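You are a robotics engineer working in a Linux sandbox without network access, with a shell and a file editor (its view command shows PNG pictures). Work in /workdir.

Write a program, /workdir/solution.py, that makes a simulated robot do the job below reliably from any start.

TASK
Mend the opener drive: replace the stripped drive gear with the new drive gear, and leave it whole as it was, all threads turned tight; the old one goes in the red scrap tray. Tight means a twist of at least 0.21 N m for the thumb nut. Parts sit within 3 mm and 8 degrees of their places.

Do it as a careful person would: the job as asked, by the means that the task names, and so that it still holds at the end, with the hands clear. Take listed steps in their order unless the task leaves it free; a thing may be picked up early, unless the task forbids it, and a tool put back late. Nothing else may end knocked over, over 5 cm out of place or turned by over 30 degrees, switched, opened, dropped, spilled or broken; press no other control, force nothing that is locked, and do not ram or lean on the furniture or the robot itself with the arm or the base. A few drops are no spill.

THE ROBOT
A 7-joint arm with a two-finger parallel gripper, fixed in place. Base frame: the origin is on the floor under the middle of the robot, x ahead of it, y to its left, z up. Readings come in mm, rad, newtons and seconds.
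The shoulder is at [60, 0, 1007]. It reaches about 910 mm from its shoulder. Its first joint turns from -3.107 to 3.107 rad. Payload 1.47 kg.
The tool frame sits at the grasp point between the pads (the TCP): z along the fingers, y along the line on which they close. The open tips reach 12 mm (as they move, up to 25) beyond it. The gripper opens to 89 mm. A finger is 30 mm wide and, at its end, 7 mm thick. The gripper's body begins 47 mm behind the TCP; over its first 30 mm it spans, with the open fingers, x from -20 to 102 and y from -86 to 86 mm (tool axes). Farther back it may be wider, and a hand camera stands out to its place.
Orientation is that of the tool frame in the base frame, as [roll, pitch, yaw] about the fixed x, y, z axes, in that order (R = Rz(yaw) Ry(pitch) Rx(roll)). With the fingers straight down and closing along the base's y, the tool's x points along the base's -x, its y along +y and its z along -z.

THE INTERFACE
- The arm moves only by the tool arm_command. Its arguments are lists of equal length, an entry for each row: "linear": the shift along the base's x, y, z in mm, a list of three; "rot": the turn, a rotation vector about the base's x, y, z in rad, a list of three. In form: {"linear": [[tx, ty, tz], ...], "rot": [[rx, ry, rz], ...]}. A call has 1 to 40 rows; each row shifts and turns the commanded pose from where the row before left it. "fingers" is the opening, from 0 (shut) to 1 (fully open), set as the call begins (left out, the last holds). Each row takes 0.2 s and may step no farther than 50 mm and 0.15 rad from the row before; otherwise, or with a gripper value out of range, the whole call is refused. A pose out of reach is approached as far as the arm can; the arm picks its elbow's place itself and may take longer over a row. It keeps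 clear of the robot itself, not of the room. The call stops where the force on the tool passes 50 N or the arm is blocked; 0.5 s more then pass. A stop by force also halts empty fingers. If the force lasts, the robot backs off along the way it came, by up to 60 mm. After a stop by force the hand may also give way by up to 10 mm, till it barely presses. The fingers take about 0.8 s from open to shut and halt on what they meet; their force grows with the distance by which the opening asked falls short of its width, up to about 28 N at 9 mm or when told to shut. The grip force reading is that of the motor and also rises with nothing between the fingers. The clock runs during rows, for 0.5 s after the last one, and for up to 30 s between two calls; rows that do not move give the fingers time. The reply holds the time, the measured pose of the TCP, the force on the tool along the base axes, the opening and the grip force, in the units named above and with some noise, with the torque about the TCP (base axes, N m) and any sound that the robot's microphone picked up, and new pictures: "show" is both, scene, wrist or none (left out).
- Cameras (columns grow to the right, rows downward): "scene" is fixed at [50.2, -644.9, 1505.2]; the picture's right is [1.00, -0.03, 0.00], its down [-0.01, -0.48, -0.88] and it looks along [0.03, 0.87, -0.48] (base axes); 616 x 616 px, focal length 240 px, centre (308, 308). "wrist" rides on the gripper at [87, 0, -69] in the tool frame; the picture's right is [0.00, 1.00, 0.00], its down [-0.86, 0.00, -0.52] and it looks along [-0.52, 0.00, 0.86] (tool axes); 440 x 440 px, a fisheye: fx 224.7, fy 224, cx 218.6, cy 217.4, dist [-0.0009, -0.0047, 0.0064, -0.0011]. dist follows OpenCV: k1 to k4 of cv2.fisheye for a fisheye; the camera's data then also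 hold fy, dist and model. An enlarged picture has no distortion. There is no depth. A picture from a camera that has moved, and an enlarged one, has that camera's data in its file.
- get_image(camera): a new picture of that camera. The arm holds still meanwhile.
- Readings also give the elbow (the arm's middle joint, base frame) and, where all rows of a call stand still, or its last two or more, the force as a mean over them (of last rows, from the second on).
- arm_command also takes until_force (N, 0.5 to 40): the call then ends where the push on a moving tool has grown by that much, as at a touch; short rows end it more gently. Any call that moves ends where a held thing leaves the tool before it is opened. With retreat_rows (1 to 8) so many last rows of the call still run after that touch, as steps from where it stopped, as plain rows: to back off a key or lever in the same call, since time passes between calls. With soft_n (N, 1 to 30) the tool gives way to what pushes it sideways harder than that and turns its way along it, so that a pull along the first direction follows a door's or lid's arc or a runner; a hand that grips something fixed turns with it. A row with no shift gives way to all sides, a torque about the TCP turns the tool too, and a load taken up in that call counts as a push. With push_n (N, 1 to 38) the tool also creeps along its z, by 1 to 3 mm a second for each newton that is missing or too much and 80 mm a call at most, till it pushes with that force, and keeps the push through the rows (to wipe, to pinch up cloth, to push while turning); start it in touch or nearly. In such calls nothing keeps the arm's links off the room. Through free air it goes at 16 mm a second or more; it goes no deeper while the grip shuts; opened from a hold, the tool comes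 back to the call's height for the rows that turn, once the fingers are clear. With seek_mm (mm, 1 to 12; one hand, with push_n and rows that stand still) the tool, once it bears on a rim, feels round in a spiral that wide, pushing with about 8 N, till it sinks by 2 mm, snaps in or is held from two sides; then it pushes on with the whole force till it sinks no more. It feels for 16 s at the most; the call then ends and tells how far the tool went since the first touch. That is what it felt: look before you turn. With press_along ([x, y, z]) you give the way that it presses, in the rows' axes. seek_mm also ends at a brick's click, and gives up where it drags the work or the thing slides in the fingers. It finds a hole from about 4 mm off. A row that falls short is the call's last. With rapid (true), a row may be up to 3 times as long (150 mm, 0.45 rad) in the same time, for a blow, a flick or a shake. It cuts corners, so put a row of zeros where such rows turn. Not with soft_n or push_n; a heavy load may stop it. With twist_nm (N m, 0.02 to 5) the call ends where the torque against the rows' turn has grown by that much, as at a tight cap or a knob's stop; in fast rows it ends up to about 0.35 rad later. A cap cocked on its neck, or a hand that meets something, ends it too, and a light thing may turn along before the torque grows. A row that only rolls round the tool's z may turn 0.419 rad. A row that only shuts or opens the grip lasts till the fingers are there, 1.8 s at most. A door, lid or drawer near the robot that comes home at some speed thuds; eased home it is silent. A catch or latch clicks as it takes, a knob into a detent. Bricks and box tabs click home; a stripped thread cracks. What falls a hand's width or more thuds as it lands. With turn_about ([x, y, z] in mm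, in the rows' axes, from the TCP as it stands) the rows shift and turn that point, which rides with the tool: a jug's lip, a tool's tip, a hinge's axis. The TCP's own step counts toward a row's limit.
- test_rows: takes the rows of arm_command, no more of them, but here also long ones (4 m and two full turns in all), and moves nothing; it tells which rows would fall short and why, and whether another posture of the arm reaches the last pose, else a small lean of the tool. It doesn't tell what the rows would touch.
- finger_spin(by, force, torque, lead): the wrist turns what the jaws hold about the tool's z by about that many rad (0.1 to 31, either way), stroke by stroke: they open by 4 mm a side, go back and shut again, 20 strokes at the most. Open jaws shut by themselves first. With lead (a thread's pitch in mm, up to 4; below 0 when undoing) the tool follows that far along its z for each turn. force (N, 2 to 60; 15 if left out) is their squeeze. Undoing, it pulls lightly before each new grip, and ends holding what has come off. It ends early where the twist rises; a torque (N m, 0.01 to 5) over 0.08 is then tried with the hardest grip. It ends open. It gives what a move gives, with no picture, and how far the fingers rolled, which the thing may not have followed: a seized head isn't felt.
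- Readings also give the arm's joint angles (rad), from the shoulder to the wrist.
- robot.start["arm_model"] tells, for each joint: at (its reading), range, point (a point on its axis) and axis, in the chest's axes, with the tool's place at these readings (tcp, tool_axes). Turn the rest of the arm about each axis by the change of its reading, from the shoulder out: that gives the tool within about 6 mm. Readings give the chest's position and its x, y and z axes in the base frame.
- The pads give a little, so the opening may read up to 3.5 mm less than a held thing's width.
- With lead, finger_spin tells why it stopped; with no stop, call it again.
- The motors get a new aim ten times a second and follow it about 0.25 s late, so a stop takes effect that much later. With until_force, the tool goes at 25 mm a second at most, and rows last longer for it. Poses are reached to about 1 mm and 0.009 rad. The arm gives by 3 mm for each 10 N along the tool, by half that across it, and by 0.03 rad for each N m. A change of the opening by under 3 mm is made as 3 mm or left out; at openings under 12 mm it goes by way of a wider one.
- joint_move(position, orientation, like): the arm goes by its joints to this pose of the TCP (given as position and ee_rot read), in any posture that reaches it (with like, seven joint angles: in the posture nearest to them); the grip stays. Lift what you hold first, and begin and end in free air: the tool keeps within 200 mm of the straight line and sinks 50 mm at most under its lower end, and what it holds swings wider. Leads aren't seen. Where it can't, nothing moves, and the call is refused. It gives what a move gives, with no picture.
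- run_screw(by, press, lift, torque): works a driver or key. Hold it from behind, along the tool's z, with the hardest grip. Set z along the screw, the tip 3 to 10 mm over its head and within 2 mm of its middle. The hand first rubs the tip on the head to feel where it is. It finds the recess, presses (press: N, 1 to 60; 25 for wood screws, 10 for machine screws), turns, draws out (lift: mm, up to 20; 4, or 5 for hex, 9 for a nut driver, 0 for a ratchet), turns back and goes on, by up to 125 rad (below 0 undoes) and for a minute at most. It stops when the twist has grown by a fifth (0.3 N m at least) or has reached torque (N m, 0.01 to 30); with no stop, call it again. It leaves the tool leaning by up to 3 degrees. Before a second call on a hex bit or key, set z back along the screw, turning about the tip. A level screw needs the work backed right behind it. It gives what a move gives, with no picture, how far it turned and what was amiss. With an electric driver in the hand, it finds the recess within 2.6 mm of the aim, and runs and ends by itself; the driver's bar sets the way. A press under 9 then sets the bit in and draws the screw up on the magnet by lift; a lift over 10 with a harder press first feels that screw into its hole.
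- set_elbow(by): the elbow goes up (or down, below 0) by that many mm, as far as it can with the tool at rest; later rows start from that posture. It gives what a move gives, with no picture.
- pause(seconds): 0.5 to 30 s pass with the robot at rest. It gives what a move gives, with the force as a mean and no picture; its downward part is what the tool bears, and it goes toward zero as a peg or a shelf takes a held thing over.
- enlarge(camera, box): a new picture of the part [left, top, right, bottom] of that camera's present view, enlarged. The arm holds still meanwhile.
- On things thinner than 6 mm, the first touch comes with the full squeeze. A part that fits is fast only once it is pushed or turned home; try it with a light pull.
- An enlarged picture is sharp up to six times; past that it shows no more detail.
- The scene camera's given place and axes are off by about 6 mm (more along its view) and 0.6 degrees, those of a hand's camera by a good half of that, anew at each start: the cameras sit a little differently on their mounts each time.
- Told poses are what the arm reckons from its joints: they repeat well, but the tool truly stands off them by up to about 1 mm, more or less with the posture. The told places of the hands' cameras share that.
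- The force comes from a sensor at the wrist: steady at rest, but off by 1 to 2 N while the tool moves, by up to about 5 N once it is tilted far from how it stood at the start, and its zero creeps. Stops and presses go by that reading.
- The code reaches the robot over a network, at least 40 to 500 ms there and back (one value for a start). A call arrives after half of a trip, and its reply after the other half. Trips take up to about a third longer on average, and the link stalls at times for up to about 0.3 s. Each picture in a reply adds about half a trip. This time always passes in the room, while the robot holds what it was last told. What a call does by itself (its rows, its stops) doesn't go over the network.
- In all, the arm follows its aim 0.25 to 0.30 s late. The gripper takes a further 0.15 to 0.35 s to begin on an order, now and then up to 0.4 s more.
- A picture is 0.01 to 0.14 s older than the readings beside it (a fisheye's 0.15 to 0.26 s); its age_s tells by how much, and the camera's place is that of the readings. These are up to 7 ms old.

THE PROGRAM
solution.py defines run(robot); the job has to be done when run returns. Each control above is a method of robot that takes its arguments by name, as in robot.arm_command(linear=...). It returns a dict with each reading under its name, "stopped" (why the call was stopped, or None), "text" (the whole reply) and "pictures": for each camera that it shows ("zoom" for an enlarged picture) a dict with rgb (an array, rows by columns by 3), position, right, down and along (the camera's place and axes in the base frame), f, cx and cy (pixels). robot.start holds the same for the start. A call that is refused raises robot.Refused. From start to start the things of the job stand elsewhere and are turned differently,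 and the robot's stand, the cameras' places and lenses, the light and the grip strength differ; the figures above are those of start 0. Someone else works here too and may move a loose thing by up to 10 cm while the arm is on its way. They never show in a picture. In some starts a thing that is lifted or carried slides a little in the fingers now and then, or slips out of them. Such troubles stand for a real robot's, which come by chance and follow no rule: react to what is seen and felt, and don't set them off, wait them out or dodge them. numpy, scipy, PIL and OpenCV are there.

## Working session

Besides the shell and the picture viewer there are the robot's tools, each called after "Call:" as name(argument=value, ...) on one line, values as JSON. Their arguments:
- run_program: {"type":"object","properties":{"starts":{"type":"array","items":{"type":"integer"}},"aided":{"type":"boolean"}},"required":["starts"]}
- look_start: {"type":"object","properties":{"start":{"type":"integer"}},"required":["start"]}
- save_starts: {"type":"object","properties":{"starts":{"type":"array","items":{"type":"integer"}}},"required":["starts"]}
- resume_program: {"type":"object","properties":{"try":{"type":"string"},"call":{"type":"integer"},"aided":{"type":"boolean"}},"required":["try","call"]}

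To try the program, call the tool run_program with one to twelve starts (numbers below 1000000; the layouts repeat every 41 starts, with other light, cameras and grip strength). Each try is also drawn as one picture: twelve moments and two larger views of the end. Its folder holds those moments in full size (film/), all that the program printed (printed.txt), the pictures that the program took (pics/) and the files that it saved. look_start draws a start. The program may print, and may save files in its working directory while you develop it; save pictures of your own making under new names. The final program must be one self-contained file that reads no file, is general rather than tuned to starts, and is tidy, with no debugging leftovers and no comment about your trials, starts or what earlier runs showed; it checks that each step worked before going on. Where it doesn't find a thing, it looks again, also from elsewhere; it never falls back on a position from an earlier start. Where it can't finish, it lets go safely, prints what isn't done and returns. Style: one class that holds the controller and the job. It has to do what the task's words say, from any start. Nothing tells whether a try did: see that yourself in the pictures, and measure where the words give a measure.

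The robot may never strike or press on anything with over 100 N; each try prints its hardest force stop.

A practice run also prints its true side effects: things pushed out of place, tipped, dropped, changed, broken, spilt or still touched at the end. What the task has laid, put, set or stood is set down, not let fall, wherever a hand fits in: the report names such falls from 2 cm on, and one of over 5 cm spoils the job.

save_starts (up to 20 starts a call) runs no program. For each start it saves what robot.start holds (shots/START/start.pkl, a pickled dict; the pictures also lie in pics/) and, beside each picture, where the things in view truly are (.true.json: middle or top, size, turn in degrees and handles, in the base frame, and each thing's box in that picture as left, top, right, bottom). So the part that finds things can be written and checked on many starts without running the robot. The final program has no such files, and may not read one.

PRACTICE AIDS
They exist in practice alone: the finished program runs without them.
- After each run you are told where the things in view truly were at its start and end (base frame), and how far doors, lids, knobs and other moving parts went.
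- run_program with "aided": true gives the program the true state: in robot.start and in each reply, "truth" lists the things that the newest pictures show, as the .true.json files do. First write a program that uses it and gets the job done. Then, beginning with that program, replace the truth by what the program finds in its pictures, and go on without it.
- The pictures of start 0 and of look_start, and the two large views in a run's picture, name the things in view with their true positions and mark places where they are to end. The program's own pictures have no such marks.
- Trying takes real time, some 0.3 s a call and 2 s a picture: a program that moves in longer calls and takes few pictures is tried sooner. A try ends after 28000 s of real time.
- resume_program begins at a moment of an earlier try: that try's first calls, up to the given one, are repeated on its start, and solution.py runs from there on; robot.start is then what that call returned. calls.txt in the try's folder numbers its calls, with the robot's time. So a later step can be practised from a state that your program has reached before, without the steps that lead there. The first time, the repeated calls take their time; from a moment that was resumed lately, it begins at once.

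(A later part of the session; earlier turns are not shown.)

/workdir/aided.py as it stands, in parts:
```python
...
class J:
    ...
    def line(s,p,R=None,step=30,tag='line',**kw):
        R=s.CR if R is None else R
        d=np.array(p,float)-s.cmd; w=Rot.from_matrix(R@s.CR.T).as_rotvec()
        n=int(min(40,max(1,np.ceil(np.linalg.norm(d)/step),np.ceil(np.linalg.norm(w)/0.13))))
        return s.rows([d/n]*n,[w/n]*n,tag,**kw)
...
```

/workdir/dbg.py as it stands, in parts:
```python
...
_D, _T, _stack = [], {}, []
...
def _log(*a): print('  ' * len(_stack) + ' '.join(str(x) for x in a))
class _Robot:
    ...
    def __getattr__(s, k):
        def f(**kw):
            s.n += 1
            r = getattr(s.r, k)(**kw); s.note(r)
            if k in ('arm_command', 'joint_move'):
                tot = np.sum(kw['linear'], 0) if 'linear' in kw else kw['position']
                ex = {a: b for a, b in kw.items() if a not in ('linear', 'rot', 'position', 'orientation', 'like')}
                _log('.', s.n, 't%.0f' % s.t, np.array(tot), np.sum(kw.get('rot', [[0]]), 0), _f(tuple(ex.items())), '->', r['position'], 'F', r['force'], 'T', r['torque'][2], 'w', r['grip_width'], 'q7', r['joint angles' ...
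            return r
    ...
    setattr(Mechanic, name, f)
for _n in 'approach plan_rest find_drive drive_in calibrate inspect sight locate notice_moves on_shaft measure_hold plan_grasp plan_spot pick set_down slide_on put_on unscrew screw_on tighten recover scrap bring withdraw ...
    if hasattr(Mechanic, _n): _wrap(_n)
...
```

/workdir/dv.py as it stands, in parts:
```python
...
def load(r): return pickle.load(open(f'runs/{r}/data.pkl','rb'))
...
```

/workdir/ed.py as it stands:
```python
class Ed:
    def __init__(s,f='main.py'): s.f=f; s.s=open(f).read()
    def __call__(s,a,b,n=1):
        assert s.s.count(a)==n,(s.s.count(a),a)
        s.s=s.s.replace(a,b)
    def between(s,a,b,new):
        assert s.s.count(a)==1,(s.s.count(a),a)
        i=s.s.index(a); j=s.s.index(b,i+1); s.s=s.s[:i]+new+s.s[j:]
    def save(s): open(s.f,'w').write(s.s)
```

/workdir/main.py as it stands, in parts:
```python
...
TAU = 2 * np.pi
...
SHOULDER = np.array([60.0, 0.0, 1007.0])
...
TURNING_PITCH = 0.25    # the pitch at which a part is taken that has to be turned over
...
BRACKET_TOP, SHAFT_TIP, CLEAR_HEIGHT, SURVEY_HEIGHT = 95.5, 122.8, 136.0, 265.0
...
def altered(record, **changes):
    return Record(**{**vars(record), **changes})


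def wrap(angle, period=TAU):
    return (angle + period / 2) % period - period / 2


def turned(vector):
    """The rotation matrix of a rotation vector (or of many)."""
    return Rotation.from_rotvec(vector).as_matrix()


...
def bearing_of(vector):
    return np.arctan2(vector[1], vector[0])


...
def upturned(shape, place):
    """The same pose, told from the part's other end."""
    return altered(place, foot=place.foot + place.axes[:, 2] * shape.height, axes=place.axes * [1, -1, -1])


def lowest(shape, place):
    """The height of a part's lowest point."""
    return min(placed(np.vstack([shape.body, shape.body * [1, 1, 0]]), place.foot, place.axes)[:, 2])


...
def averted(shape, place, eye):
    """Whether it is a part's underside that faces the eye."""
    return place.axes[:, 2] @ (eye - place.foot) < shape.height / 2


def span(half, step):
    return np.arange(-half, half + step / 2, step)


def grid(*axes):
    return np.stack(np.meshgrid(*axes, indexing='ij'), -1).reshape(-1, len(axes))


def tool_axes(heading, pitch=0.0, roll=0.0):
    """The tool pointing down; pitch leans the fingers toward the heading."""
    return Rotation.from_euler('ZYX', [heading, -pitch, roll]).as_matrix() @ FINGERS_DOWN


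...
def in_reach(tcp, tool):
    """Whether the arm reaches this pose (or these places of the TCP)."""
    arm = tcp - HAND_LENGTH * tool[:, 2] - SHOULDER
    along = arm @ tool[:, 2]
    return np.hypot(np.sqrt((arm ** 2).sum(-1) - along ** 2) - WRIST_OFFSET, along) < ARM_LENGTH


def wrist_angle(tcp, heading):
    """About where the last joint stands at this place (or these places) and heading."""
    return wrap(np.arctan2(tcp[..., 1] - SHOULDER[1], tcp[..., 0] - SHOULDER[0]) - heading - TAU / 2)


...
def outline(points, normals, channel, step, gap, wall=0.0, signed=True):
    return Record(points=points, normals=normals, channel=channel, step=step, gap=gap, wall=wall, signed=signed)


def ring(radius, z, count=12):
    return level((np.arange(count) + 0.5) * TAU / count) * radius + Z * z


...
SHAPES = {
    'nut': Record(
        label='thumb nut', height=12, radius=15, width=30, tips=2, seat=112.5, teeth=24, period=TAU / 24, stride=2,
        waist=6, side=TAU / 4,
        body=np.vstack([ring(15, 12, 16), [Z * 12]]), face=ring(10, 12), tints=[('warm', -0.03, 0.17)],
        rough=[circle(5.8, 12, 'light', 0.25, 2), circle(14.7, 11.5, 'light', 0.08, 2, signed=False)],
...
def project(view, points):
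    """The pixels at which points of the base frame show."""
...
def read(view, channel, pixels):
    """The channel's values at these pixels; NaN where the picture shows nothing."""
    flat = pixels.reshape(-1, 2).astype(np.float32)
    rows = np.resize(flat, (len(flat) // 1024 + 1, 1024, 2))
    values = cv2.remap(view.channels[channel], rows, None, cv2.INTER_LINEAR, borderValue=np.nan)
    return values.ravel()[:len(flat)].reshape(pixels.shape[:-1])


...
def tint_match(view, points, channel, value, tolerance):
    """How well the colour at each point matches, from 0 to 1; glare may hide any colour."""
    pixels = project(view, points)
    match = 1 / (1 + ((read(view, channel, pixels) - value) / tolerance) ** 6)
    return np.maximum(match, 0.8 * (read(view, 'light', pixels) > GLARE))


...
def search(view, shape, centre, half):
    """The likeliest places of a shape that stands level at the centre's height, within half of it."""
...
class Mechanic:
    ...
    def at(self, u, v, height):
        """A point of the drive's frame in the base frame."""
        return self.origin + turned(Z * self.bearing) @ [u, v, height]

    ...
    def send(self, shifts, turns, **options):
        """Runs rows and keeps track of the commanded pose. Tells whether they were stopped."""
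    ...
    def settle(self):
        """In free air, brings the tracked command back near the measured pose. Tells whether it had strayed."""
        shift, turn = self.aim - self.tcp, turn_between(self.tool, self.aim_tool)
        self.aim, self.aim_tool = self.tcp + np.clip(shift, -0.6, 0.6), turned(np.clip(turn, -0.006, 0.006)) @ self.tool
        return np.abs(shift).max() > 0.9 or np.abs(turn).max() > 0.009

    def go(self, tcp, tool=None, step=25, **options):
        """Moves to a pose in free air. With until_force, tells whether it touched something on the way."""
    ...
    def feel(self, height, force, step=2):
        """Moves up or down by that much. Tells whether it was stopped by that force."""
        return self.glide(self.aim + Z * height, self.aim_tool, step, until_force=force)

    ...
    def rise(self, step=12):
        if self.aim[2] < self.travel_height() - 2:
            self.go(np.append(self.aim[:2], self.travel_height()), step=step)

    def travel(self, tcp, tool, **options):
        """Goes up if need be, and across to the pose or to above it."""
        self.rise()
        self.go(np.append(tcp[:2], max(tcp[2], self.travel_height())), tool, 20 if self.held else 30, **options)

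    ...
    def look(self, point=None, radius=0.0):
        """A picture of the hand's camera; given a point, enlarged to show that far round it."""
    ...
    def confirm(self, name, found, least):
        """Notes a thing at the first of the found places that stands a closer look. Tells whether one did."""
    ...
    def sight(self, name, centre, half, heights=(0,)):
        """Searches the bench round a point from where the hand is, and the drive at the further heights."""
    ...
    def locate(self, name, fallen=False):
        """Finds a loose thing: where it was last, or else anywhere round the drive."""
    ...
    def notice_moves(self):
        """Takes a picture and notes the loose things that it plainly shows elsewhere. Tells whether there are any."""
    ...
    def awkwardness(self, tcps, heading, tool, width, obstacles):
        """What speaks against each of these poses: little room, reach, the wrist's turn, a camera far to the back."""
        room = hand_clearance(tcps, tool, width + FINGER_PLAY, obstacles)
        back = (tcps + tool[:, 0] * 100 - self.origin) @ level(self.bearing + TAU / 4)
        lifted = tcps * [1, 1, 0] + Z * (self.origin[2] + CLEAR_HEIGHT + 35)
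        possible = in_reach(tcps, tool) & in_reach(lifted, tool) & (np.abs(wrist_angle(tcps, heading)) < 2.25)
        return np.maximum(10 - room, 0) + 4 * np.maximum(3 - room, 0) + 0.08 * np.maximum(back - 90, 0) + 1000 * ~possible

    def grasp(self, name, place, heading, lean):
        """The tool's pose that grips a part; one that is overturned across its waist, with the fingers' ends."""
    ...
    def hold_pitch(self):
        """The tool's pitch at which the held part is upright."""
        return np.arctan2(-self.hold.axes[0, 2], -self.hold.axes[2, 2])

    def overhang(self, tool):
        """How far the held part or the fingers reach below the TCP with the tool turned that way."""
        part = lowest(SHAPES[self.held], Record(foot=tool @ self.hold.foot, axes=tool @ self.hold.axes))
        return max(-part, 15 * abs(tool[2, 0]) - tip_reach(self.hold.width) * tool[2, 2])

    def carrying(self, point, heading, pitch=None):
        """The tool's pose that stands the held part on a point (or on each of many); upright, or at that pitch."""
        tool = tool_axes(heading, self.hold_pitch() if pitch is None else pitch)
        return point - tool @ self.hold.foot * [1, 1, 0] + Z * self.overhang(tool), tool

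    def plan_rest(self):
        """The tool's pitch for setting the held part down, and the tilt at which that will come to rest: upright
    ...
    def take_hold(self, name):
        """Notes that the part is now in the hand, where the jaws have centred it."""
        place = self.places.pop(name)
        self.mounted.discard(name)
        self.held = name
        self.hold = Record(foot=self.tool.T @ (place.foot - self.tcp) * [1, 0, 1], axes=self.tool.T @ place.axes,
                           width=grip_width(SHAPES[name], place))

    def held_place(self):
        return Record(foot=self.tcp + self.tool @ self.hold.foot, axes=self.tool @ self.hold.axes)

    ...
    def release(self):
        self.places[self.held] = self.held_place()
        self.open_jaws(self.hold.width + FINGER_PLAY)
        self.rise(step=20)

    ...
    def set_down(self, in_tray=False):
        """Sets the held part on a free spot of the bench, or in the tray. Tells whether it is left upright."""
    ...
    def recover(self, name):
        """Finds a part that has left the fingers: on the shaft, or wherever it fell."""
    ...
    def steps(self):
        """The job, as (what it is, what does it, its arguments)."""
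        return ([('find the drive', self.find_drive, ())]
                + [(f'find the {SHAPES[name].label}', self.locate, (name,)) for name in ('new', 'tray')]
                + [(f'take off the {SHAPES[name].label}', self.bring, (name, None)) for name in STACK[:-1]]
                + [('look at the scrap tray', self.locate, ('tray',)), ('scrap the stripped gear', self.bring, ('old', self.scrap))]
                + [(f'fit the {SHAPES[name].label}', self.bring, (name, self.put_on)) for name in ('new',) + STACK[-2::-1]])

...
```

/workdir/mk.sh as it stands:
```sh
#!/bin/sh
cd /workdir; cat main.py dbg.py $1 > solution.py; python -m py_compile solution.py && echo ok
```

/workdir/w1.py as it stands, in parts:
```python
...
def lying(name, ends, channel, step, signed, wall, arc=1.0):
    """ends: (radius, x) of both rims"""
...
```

View /workdir/a.png

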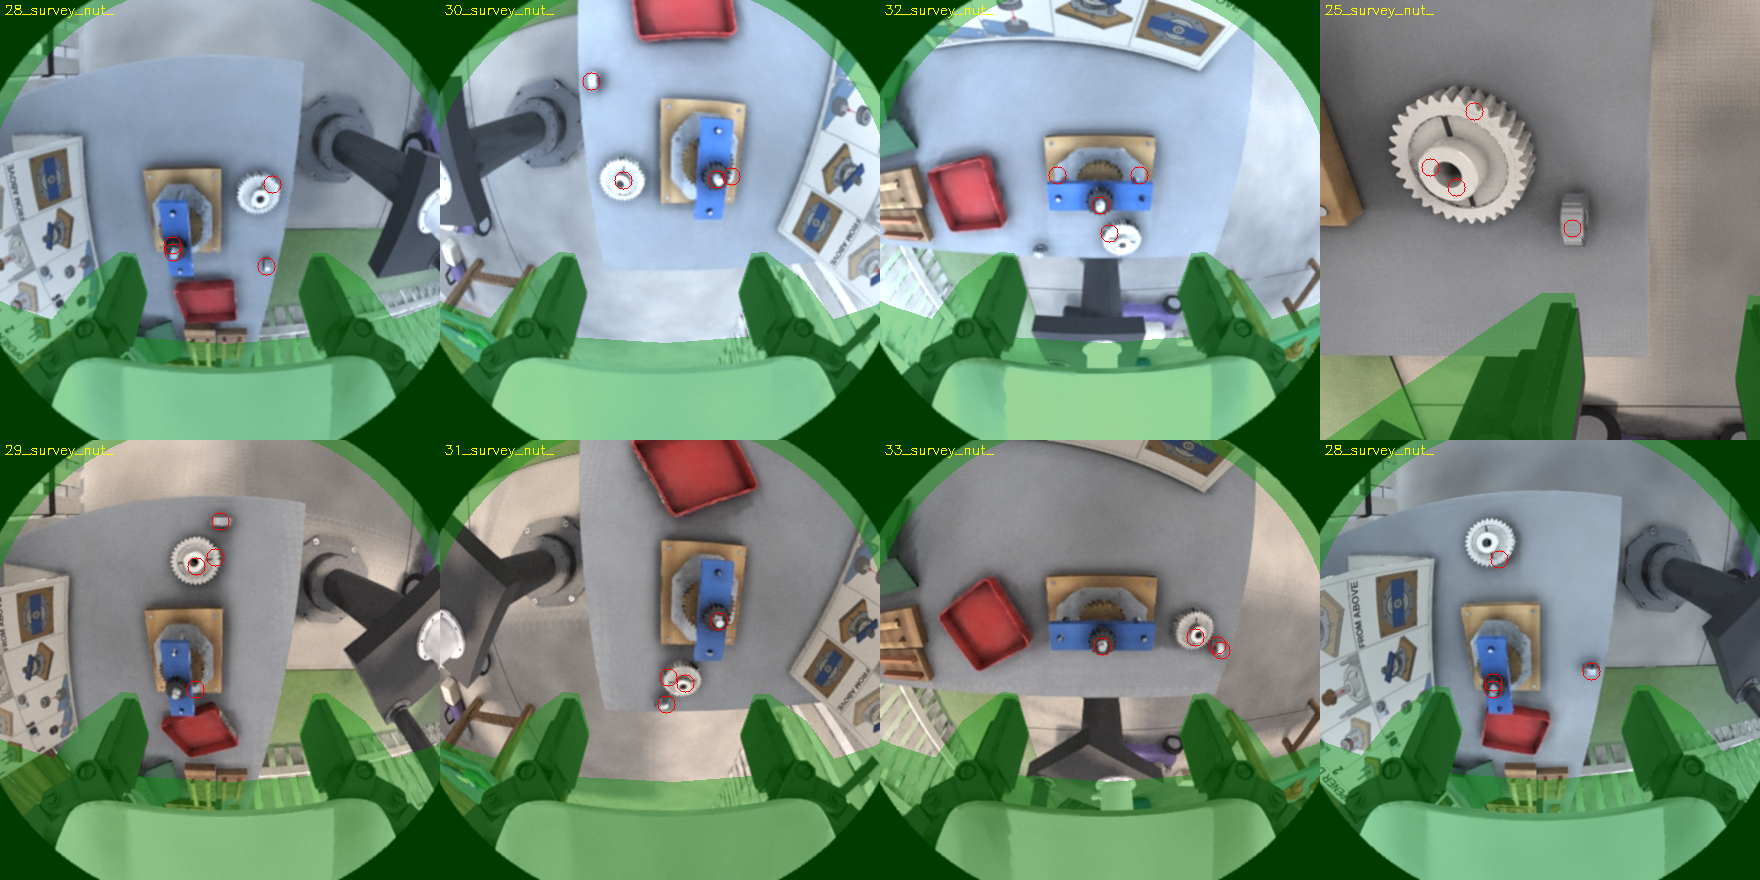

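```bash
cd /workdir; cp main.py main_v3.py; python - <<'E'
from ed import Ed
rep=Ed()
rep("""TURNING_PITCH = 0.25    # the pitch at which a part is taken that has to be turned over
""","""TURNING_PITCH = 0.35    # the pitch at which a part is taken that has to be turned over
STEEP, STEEPEST = -0.5, -1.1    # the pitch from which the hand has to point sideways, and the least pitch
""")
rep("""def drive_gear(label""",'''def lying(shape, rims, channel, step, silhouette=True):
    """A round part on its side, with its top toward x: the upper arcs of its two rims (radius, x) and its flanks."""
    angles, lines = span(1.0, 0.25) if silhouette else span(0.7, 0.175), []
    for radius, x in rims:
        y, z = radius * np.sin(angles), radius * np.cos(angles)
        lines.append(outline(np.c_[x + 0 * y, y, radius + z], np.outer(np.sign(x + 0 * y), X), channel, step, 1.5,
                             wall=2 * z[:, None] * silhouette))
    radii, x = np.linspace(*rims, 7)[1:-1].T
    flanks = np.vstack([np.c_[x, side * radii, radii] for side in (-1, 1)])
    lines.append(outline(flanks, np.sign(flanks * Y), channel, step, 1.5, signed=silhouette))
    return altered(shape, rough=lines, face=grid(x[1::2], (-4, 4), [2 * radii.min() - 0.5]), stride=3, turn_step=TAU / 24)


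def drive_gear(label''')
rep("""STACK = ('nut',""","""LYING = {
    'nut': lying(SHAPES['nut'], ((14.6, -5.5), (14.6, 5.5)), 'light', -0.15, silhouette=False),
    'limit': lying(SHAPES['limit'], ((15, -7.8), (15, 7.8)), 'light', 0.3),
    'bush': lying(SHAPES['bush'], ((14, -6), (11, 7)), 'warm', -0.2),
}
STACK = ('nut',""")
rep("    if line.wall:\n","    if np.any(line.wall):\n")
rep.between("def search(view","    scores = np.hstack",'''def search(view, shape, centre, half, yaws=None):
    """The likeliest places of a shape that stands level at the centre's height, within half of it."""
    offsets = grid(span(half, shape.stride), span(half, shape.stride), [0])
    feet, large = centre + offsets[np.linalg.norm(offsets, axis=1) < 1.15 * half], shape.radius > 40
    probes = ring(np.hypot(*shape.face[0, :2]), shape.face[0, 2], 10 if large else 4)
    for tint in shape.tints:
        feet = feet[(tint_match(view, feet[:, None] + probes, *tint) > 0.17).sum(1) >= (2 if large else 3)]
    if not len(feet):
        return []
    if yaws is None:
        yaws = np.arange(0, shape.period, 0.1) if large else [0.0]
    turns = turned(np.outer(yaws, Z))
''')
rep(", stride=3, turn_step=TAU / 24)",")")
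rep("""def find_edges(view""",'''def search_lying(view, name, centre, half):
    """The likeliest poses of a round part that lies on its side with bare bench round most of it."""
    shape, places = SHAPES[name], []
    stride, step = (3, TAU / 24) if half > 20 else (1, TAU / 64)
    for found in search(view, altered(LYING[name], stride=stride), centre, half, np.arange(0, TAU, step)):
        around = read(view, 'light', project(view, found.foot + ring(2 * shape.radius, 0, 24)))
        if np.isfinite(around).any() and np.mean(np.abs(around - np.nanmedian(around)) < 0.15) > 0.5:
            places.append(resting(shape, found.foot, found.axes @ turned(Y * shape.side), found.score))
    return places


def find_edges(view''')
rep("""def overturned(shape""",'''def resting(shape, point, axes, score=1.0):
    """The pose of a part that is turned that way and rests on the level of a point, with its middle over it."""
    foot = point - axes[:, 2] * shape.height / 2
    return Record(foot=foot + Z * (point[2] - lowest(shape, Record(foot=foot, axes=axes))), axes=axes, score=score)


def middle_of(shape, place):
    return place.foot + place.axes[:, 2] * shape.height / 2


def overturned(shape''')
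rep("""        under = averted(shape, place, view.eye)
        near =""","""        if name in LYING and abs(place.axes[2, 2]) < 0.4:
            found = search_lying(view, name, np.append(middle_of(shape, place)[:2], bench), 12)
            return found[0] if found and found[0].score > 0.65 else None
        under = averted(shape, place, view.eye)
        near =""")
rep("""        return self.confirm(name, found, 0.4)

""","""        return self.confirm(name, found, 0.4)

    def sight_lying(self, name, centre, half):
        \"\"\"Searches the free bench round a point for a part that lies on its side.\"\"\"
        centre = np.append(centre[:2], self.origin[2])
        view = self.look(centre, half) if half < 200 else self.look()
        known = self.obstacles(name, self.origin[2])[:, :2]
        found = [place for place in search_lying(view, name, centre, half)
                 if np.linalg.norm(known - middle_of(SHAPES[name], place)[:2], axis=1).min() > 9]
        return self.confirm(name, found, 0.5)

""")
rep("""            if self.sight(name, foot, 150 if name == 'tray' else 110, heights):
                return
""","""            if self.sight(name, foot, 150 if name == 'tray' else 110, heights):
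                return
            if fallen and name in LYING and self.sight_lying(name, foot, 110):
                return
""")
rep("""            if self.sight(name, self.tcp, 300, heights):
                return
""","""            if self.sight(name, self.tcp, 300, heights):
                return
            if fallen and name in LYING and self.sight_lying(name, self.tcp, 200):
                return
""")
rep("""        middle = self.tcp + self.tool @ (hold.foot + hold.axes[:, 2] * shape.height / 2)
        view = self.look(middle, min(shape.radius + 13, 50))""","""        view = self.look(middle_of(shape, self.held_place()), min(shape.radius + 13, 50))""")
rep("(-35, 102, -80, 80, -47)]","(-35, 102, -80, 80, -47),\n              (-70, 70, -70, 70, -100)]")
rep("""        possible = in_reach(tcps, tool) & in_reach(lifted, tool) & (np.abs(wrist_angle(tcps, heading)) < 2.25)
""","""        swing = np.abs(wrist_angle(tcps, heading))
        possible = in_reach(tcps, tool) & in_reach(lifted, tool) & (swing < 2.25)
        if self.angles(tool)[1] < STEEP:
            possible &= (swing > 0.9) & (swing < 1.7) & (np.linalg.norm((tcps - SHOULDER)[:, :2], axis=1) > 450)
""")
rep("""- 1.5 - 15 * abs(np.sin(lean)) - 4 * np.sin(lean)
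            return waist - tool @ [-4, 0, reach - min(room, 3)], tool""","""- 1.3 - 15 * abs(np.sin(lean))
            return waist - tool[:, 2] * (reach - min(room, 3)), tool""")
rep("(0.0, -0.15, 0.15, -TURNING_PITCH, TURNING_PITCH, -0.4, 0.4)","(0.0, -0.12, 0.12, -0.24, 0.24, -TURNING_PITCH, TURNING_PITCH)")
rep("""        for tilt, least, slack in ((0.0, -1.0, 0.75), (side, -1.33, 0.17), (-side, -1.33, 0.17), (TAU / 2, -1.0, TAU)):
            exact = wrap(self.hold_pitch() + tilt)
            pitch = np.clip(exact, least, 0.42)
""","""        for tilt, slack in ((0.0, 0.75), (side, 0.2), (-side, 0.2), (TAU / 2, TAU)):
            exact = wrap(self.hold_pitch() + tilt)
            pitch = np.clip(exact, STEEPEST, 0.42)
""")
rep("for turn in (0.0, -TAU / 4, -TAU / 2):\n            heading","for turn in np.arange(-10, 3) * TAU / 16 if pitch < STEEP else (0.0, -TAU / 4, -TAU / 2):\n            heading")
rep.between("            self.travel(*self.carrying(foot, heading, pitch))\n","                self.taken.append","""            self.travel(*self.carrying(foot, heading, max(pitch, STEEP)))
            if not self.notice_moves():
                if pitch < STEEP:
                    self.travel(*self.carrying(foot, heading, pitch))
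                self.go(*self.carrying(foot + Z * 50, heading, pitch), step=15)
                touched = self.go(*self.carrying(foot + Z * 12, heading, pitch), step=5, until_force=6)
                if (touched or self.feel(-20, 3, step=1.5)) and self.tcp[2] - self.overhang(self.tool) < foot[2] + 7:
                    _, tilt = self.plan_rest()
                    rest = resting(shape, foot, tool_axes(heading, self.hold_pitch() + tilt) @ self.hold.axes)
                    self.release()
                    self.places[name] = rest
                    if pitch < STEEP:
                        self.straighten()
                    return not tilt
""")
rep("""    def open_jaws(self""",'''    def straighten(self):
        """Points the hand down again and lifts the elbow, which a steep pitch lets sink to one side."""
        self.go(self.aim, tool_axes(self.heading))
        self.reply = self.robot.set_elbow(by=200)
        self.settle()

    def open_jaws(self''')
rep.save()
E
cat > h_flip.py <<'E'

def _survey(m, name):
    _stack.append('survey_' + name)
    foot = m.places[name].foot
    rel = (foot - m.origin) @ turned(Z * m.bearing)
    for du, dv, h, turn in ((0, 0, 163, 0), (50, 30, 163, -1.57), (-40, -10, 163, -3.14)):
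        m.travel(m.at(rel[0] + du, rel[1] + dv, h), tool_axes(m.bearing + turn), fingers=0.5)
        m.look(foot, 110); m.look(foot + Z * 10, SHAPES[name].radius + 14)
    for u, v, turn in ((100, -60, -3.14), (0, -60, 0)):
        m.travel(m.at(u, v, SURVEY_HEIGHT), tool_axes(m.bearing + turn), fingers=1.0)
        m.look(); m.look(foot + Z * 10, SHAPES[name].radius + 14)
    _stack.pop()

def _tip(m, name, tilt):
    """Turns a part away from upright."""
    global overturned
    real, shape = overturned, SHAPES[name]
    overturned = lambda s, p: True
    try:
        place = m.places[name]; up = place.axes[:, 2]
        if abs(up[2]) > 0.9:
            obstacles = m.obstacles(name, m.origin[2])
            heading = min((m.bearing - k * TAU / 16 for k in range(9)), key=lambda h: m.awkwardness(m.grasp(name, place, h, 0.35)[0][None], h, tool_axes(h, 0.35), 2 * shape.radius, obstacles)[0])
        else: heading = bearing_of(up)
        tcp, tool = m.grasp(name, place, heading, 0.35)
        m.travel(tcp, tool, fingers=(2 * shape.radius + 12) / 89)
        m.go(tcp + Z * 50, tool, step=20)
        _stack.append('tip_' + name); m.look(place.foot + up * shape.height / 2, shape.radius + 14); _stack.pop()
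        m.go(tcp, tool, step=5, until_force=8)
        m.send([0 * Z], [0 * Z], fingers=0.0)
        if m.reply['grip_width'] < 10: raise RuntimeError('hook grip failed')
        m.take_hold(name); m.hold.width = m.reply['grip_width']; m.rise(step=6)
    finally: overturned = real
    _stack.append('tiphold'); m.look(m.tcp + m.tool @ (m.hold.foot + m.hold.axes[:, 2] * shape.height / 2), shape.radius + 13); _stack.pop()
    m.plan_rest = lambda: (float(np.clip(wrap(m.hold_pitch() + tilt), STEEPEST, 0.42)), tilt)
    aw = m.awkwardness
    m.awkwardness = lambda tcps, h, tool, w, o: aw(tcps, h, tool, w, o) if tilt > 0 or abs(tool[2, 0] + np.sin(0.35)) > 1e-6 else aw(tcps, h + np.pi, tool_axes(h + np.pi, 0.35), w, o)
    try: m.set_down()
    finally: del m.plan_rest, m.awkwardness

def _invert(m, name):
    try:
        m.locate(name)
        _tip(m, name, -SHAPES[name].side); _survey(m, name)
        _tip(m, name, TAU / 2); _survey(m, name)
    except InterruptedError:
        _log('HOOK slip'); m.recover(name)

def HOOK(m):
    s = m.steps()
    def nut():
        _invert(m, 'nut')
        if m.places['nut'].axes[2, 2] < -0.5: m.places['nut'] = upturned(SHAPES['nut'], m.places['nut'])
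    if int(abs(m.robot.start['pictures']['wrist']['cx']) * 10) % 2:
        m.steps = lambda: s[:4] + [('x', nut, ())] + s[4:7] + [('x', _invert, (m, 'bush'))] + s[7:]
    else:
        m.steps = lambda: s[:7] + [('x', _invert, (m, 'bush'))] + s[7:9] + [('x', _invert, (m, 'new'))] + s[9:]
E
sed -i "s/if k in ('arm_command', 'joint_move'):/if k == 'set_elbow': _log('. elbow', r['position'], r['joint angles'])\n            if k in ('arm_command', 'joint_move'):/; s/'approach plan_rest/'sight_lying approach plan_rest/" dbg.py
./mk.sh h_flip.py; python - <<'E'
import pickle
for s in range(41,61):
    d=pickle.load(open(f'/workdir/shots/{s}/start.pkl','rb')); print(s,int(abs(d['pictures']['wrist']['cx'])*10)%2,end=' | ')
E
```

```text
ok
41 0 | 42 0 | 43 0 | 44 0 | 45 0 | 46 0 | 47 0 | 48 0 | 49 0 | 50 0 | 51 0 | 52 0 | 53 0 | 54 0 | 55 0 | 56 0 | 57 0 | 58 0 | 59 0 | 60 0 | 
```

```bash
cd /workdir; sed -i "s/int(abs(m.robot.start\['pictures'\]\['wrist'\]\['cx'\]) \* 10) % 2/int(m.robot.start['pictures']['wrist']['rgb'].astype(int).sum()) % 2/" h_flip.py; ./mk.sh h_flip.py; python - <<'E'
import pickle
for s in range(41,61):
    d=pickle.load(open(f'/workdir/shots/{s}/start.pkl','rb')); print(s,int(d['pictures']['wrist']['rgb'].astype(int).sum())%2,end=' | ')
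E
```

```text
ok
41 0 | 42 1 | 43 0 | 44 1 | 45 0 | 46 1 | 47 0 | 48 0 | 49 0 | 50 0 | 51 0 | 52 1 | 53 1 | 54 0 | 55 1 | 56 1 | 57 0 | 58 0 | 59 0 | 60 0 | 
```

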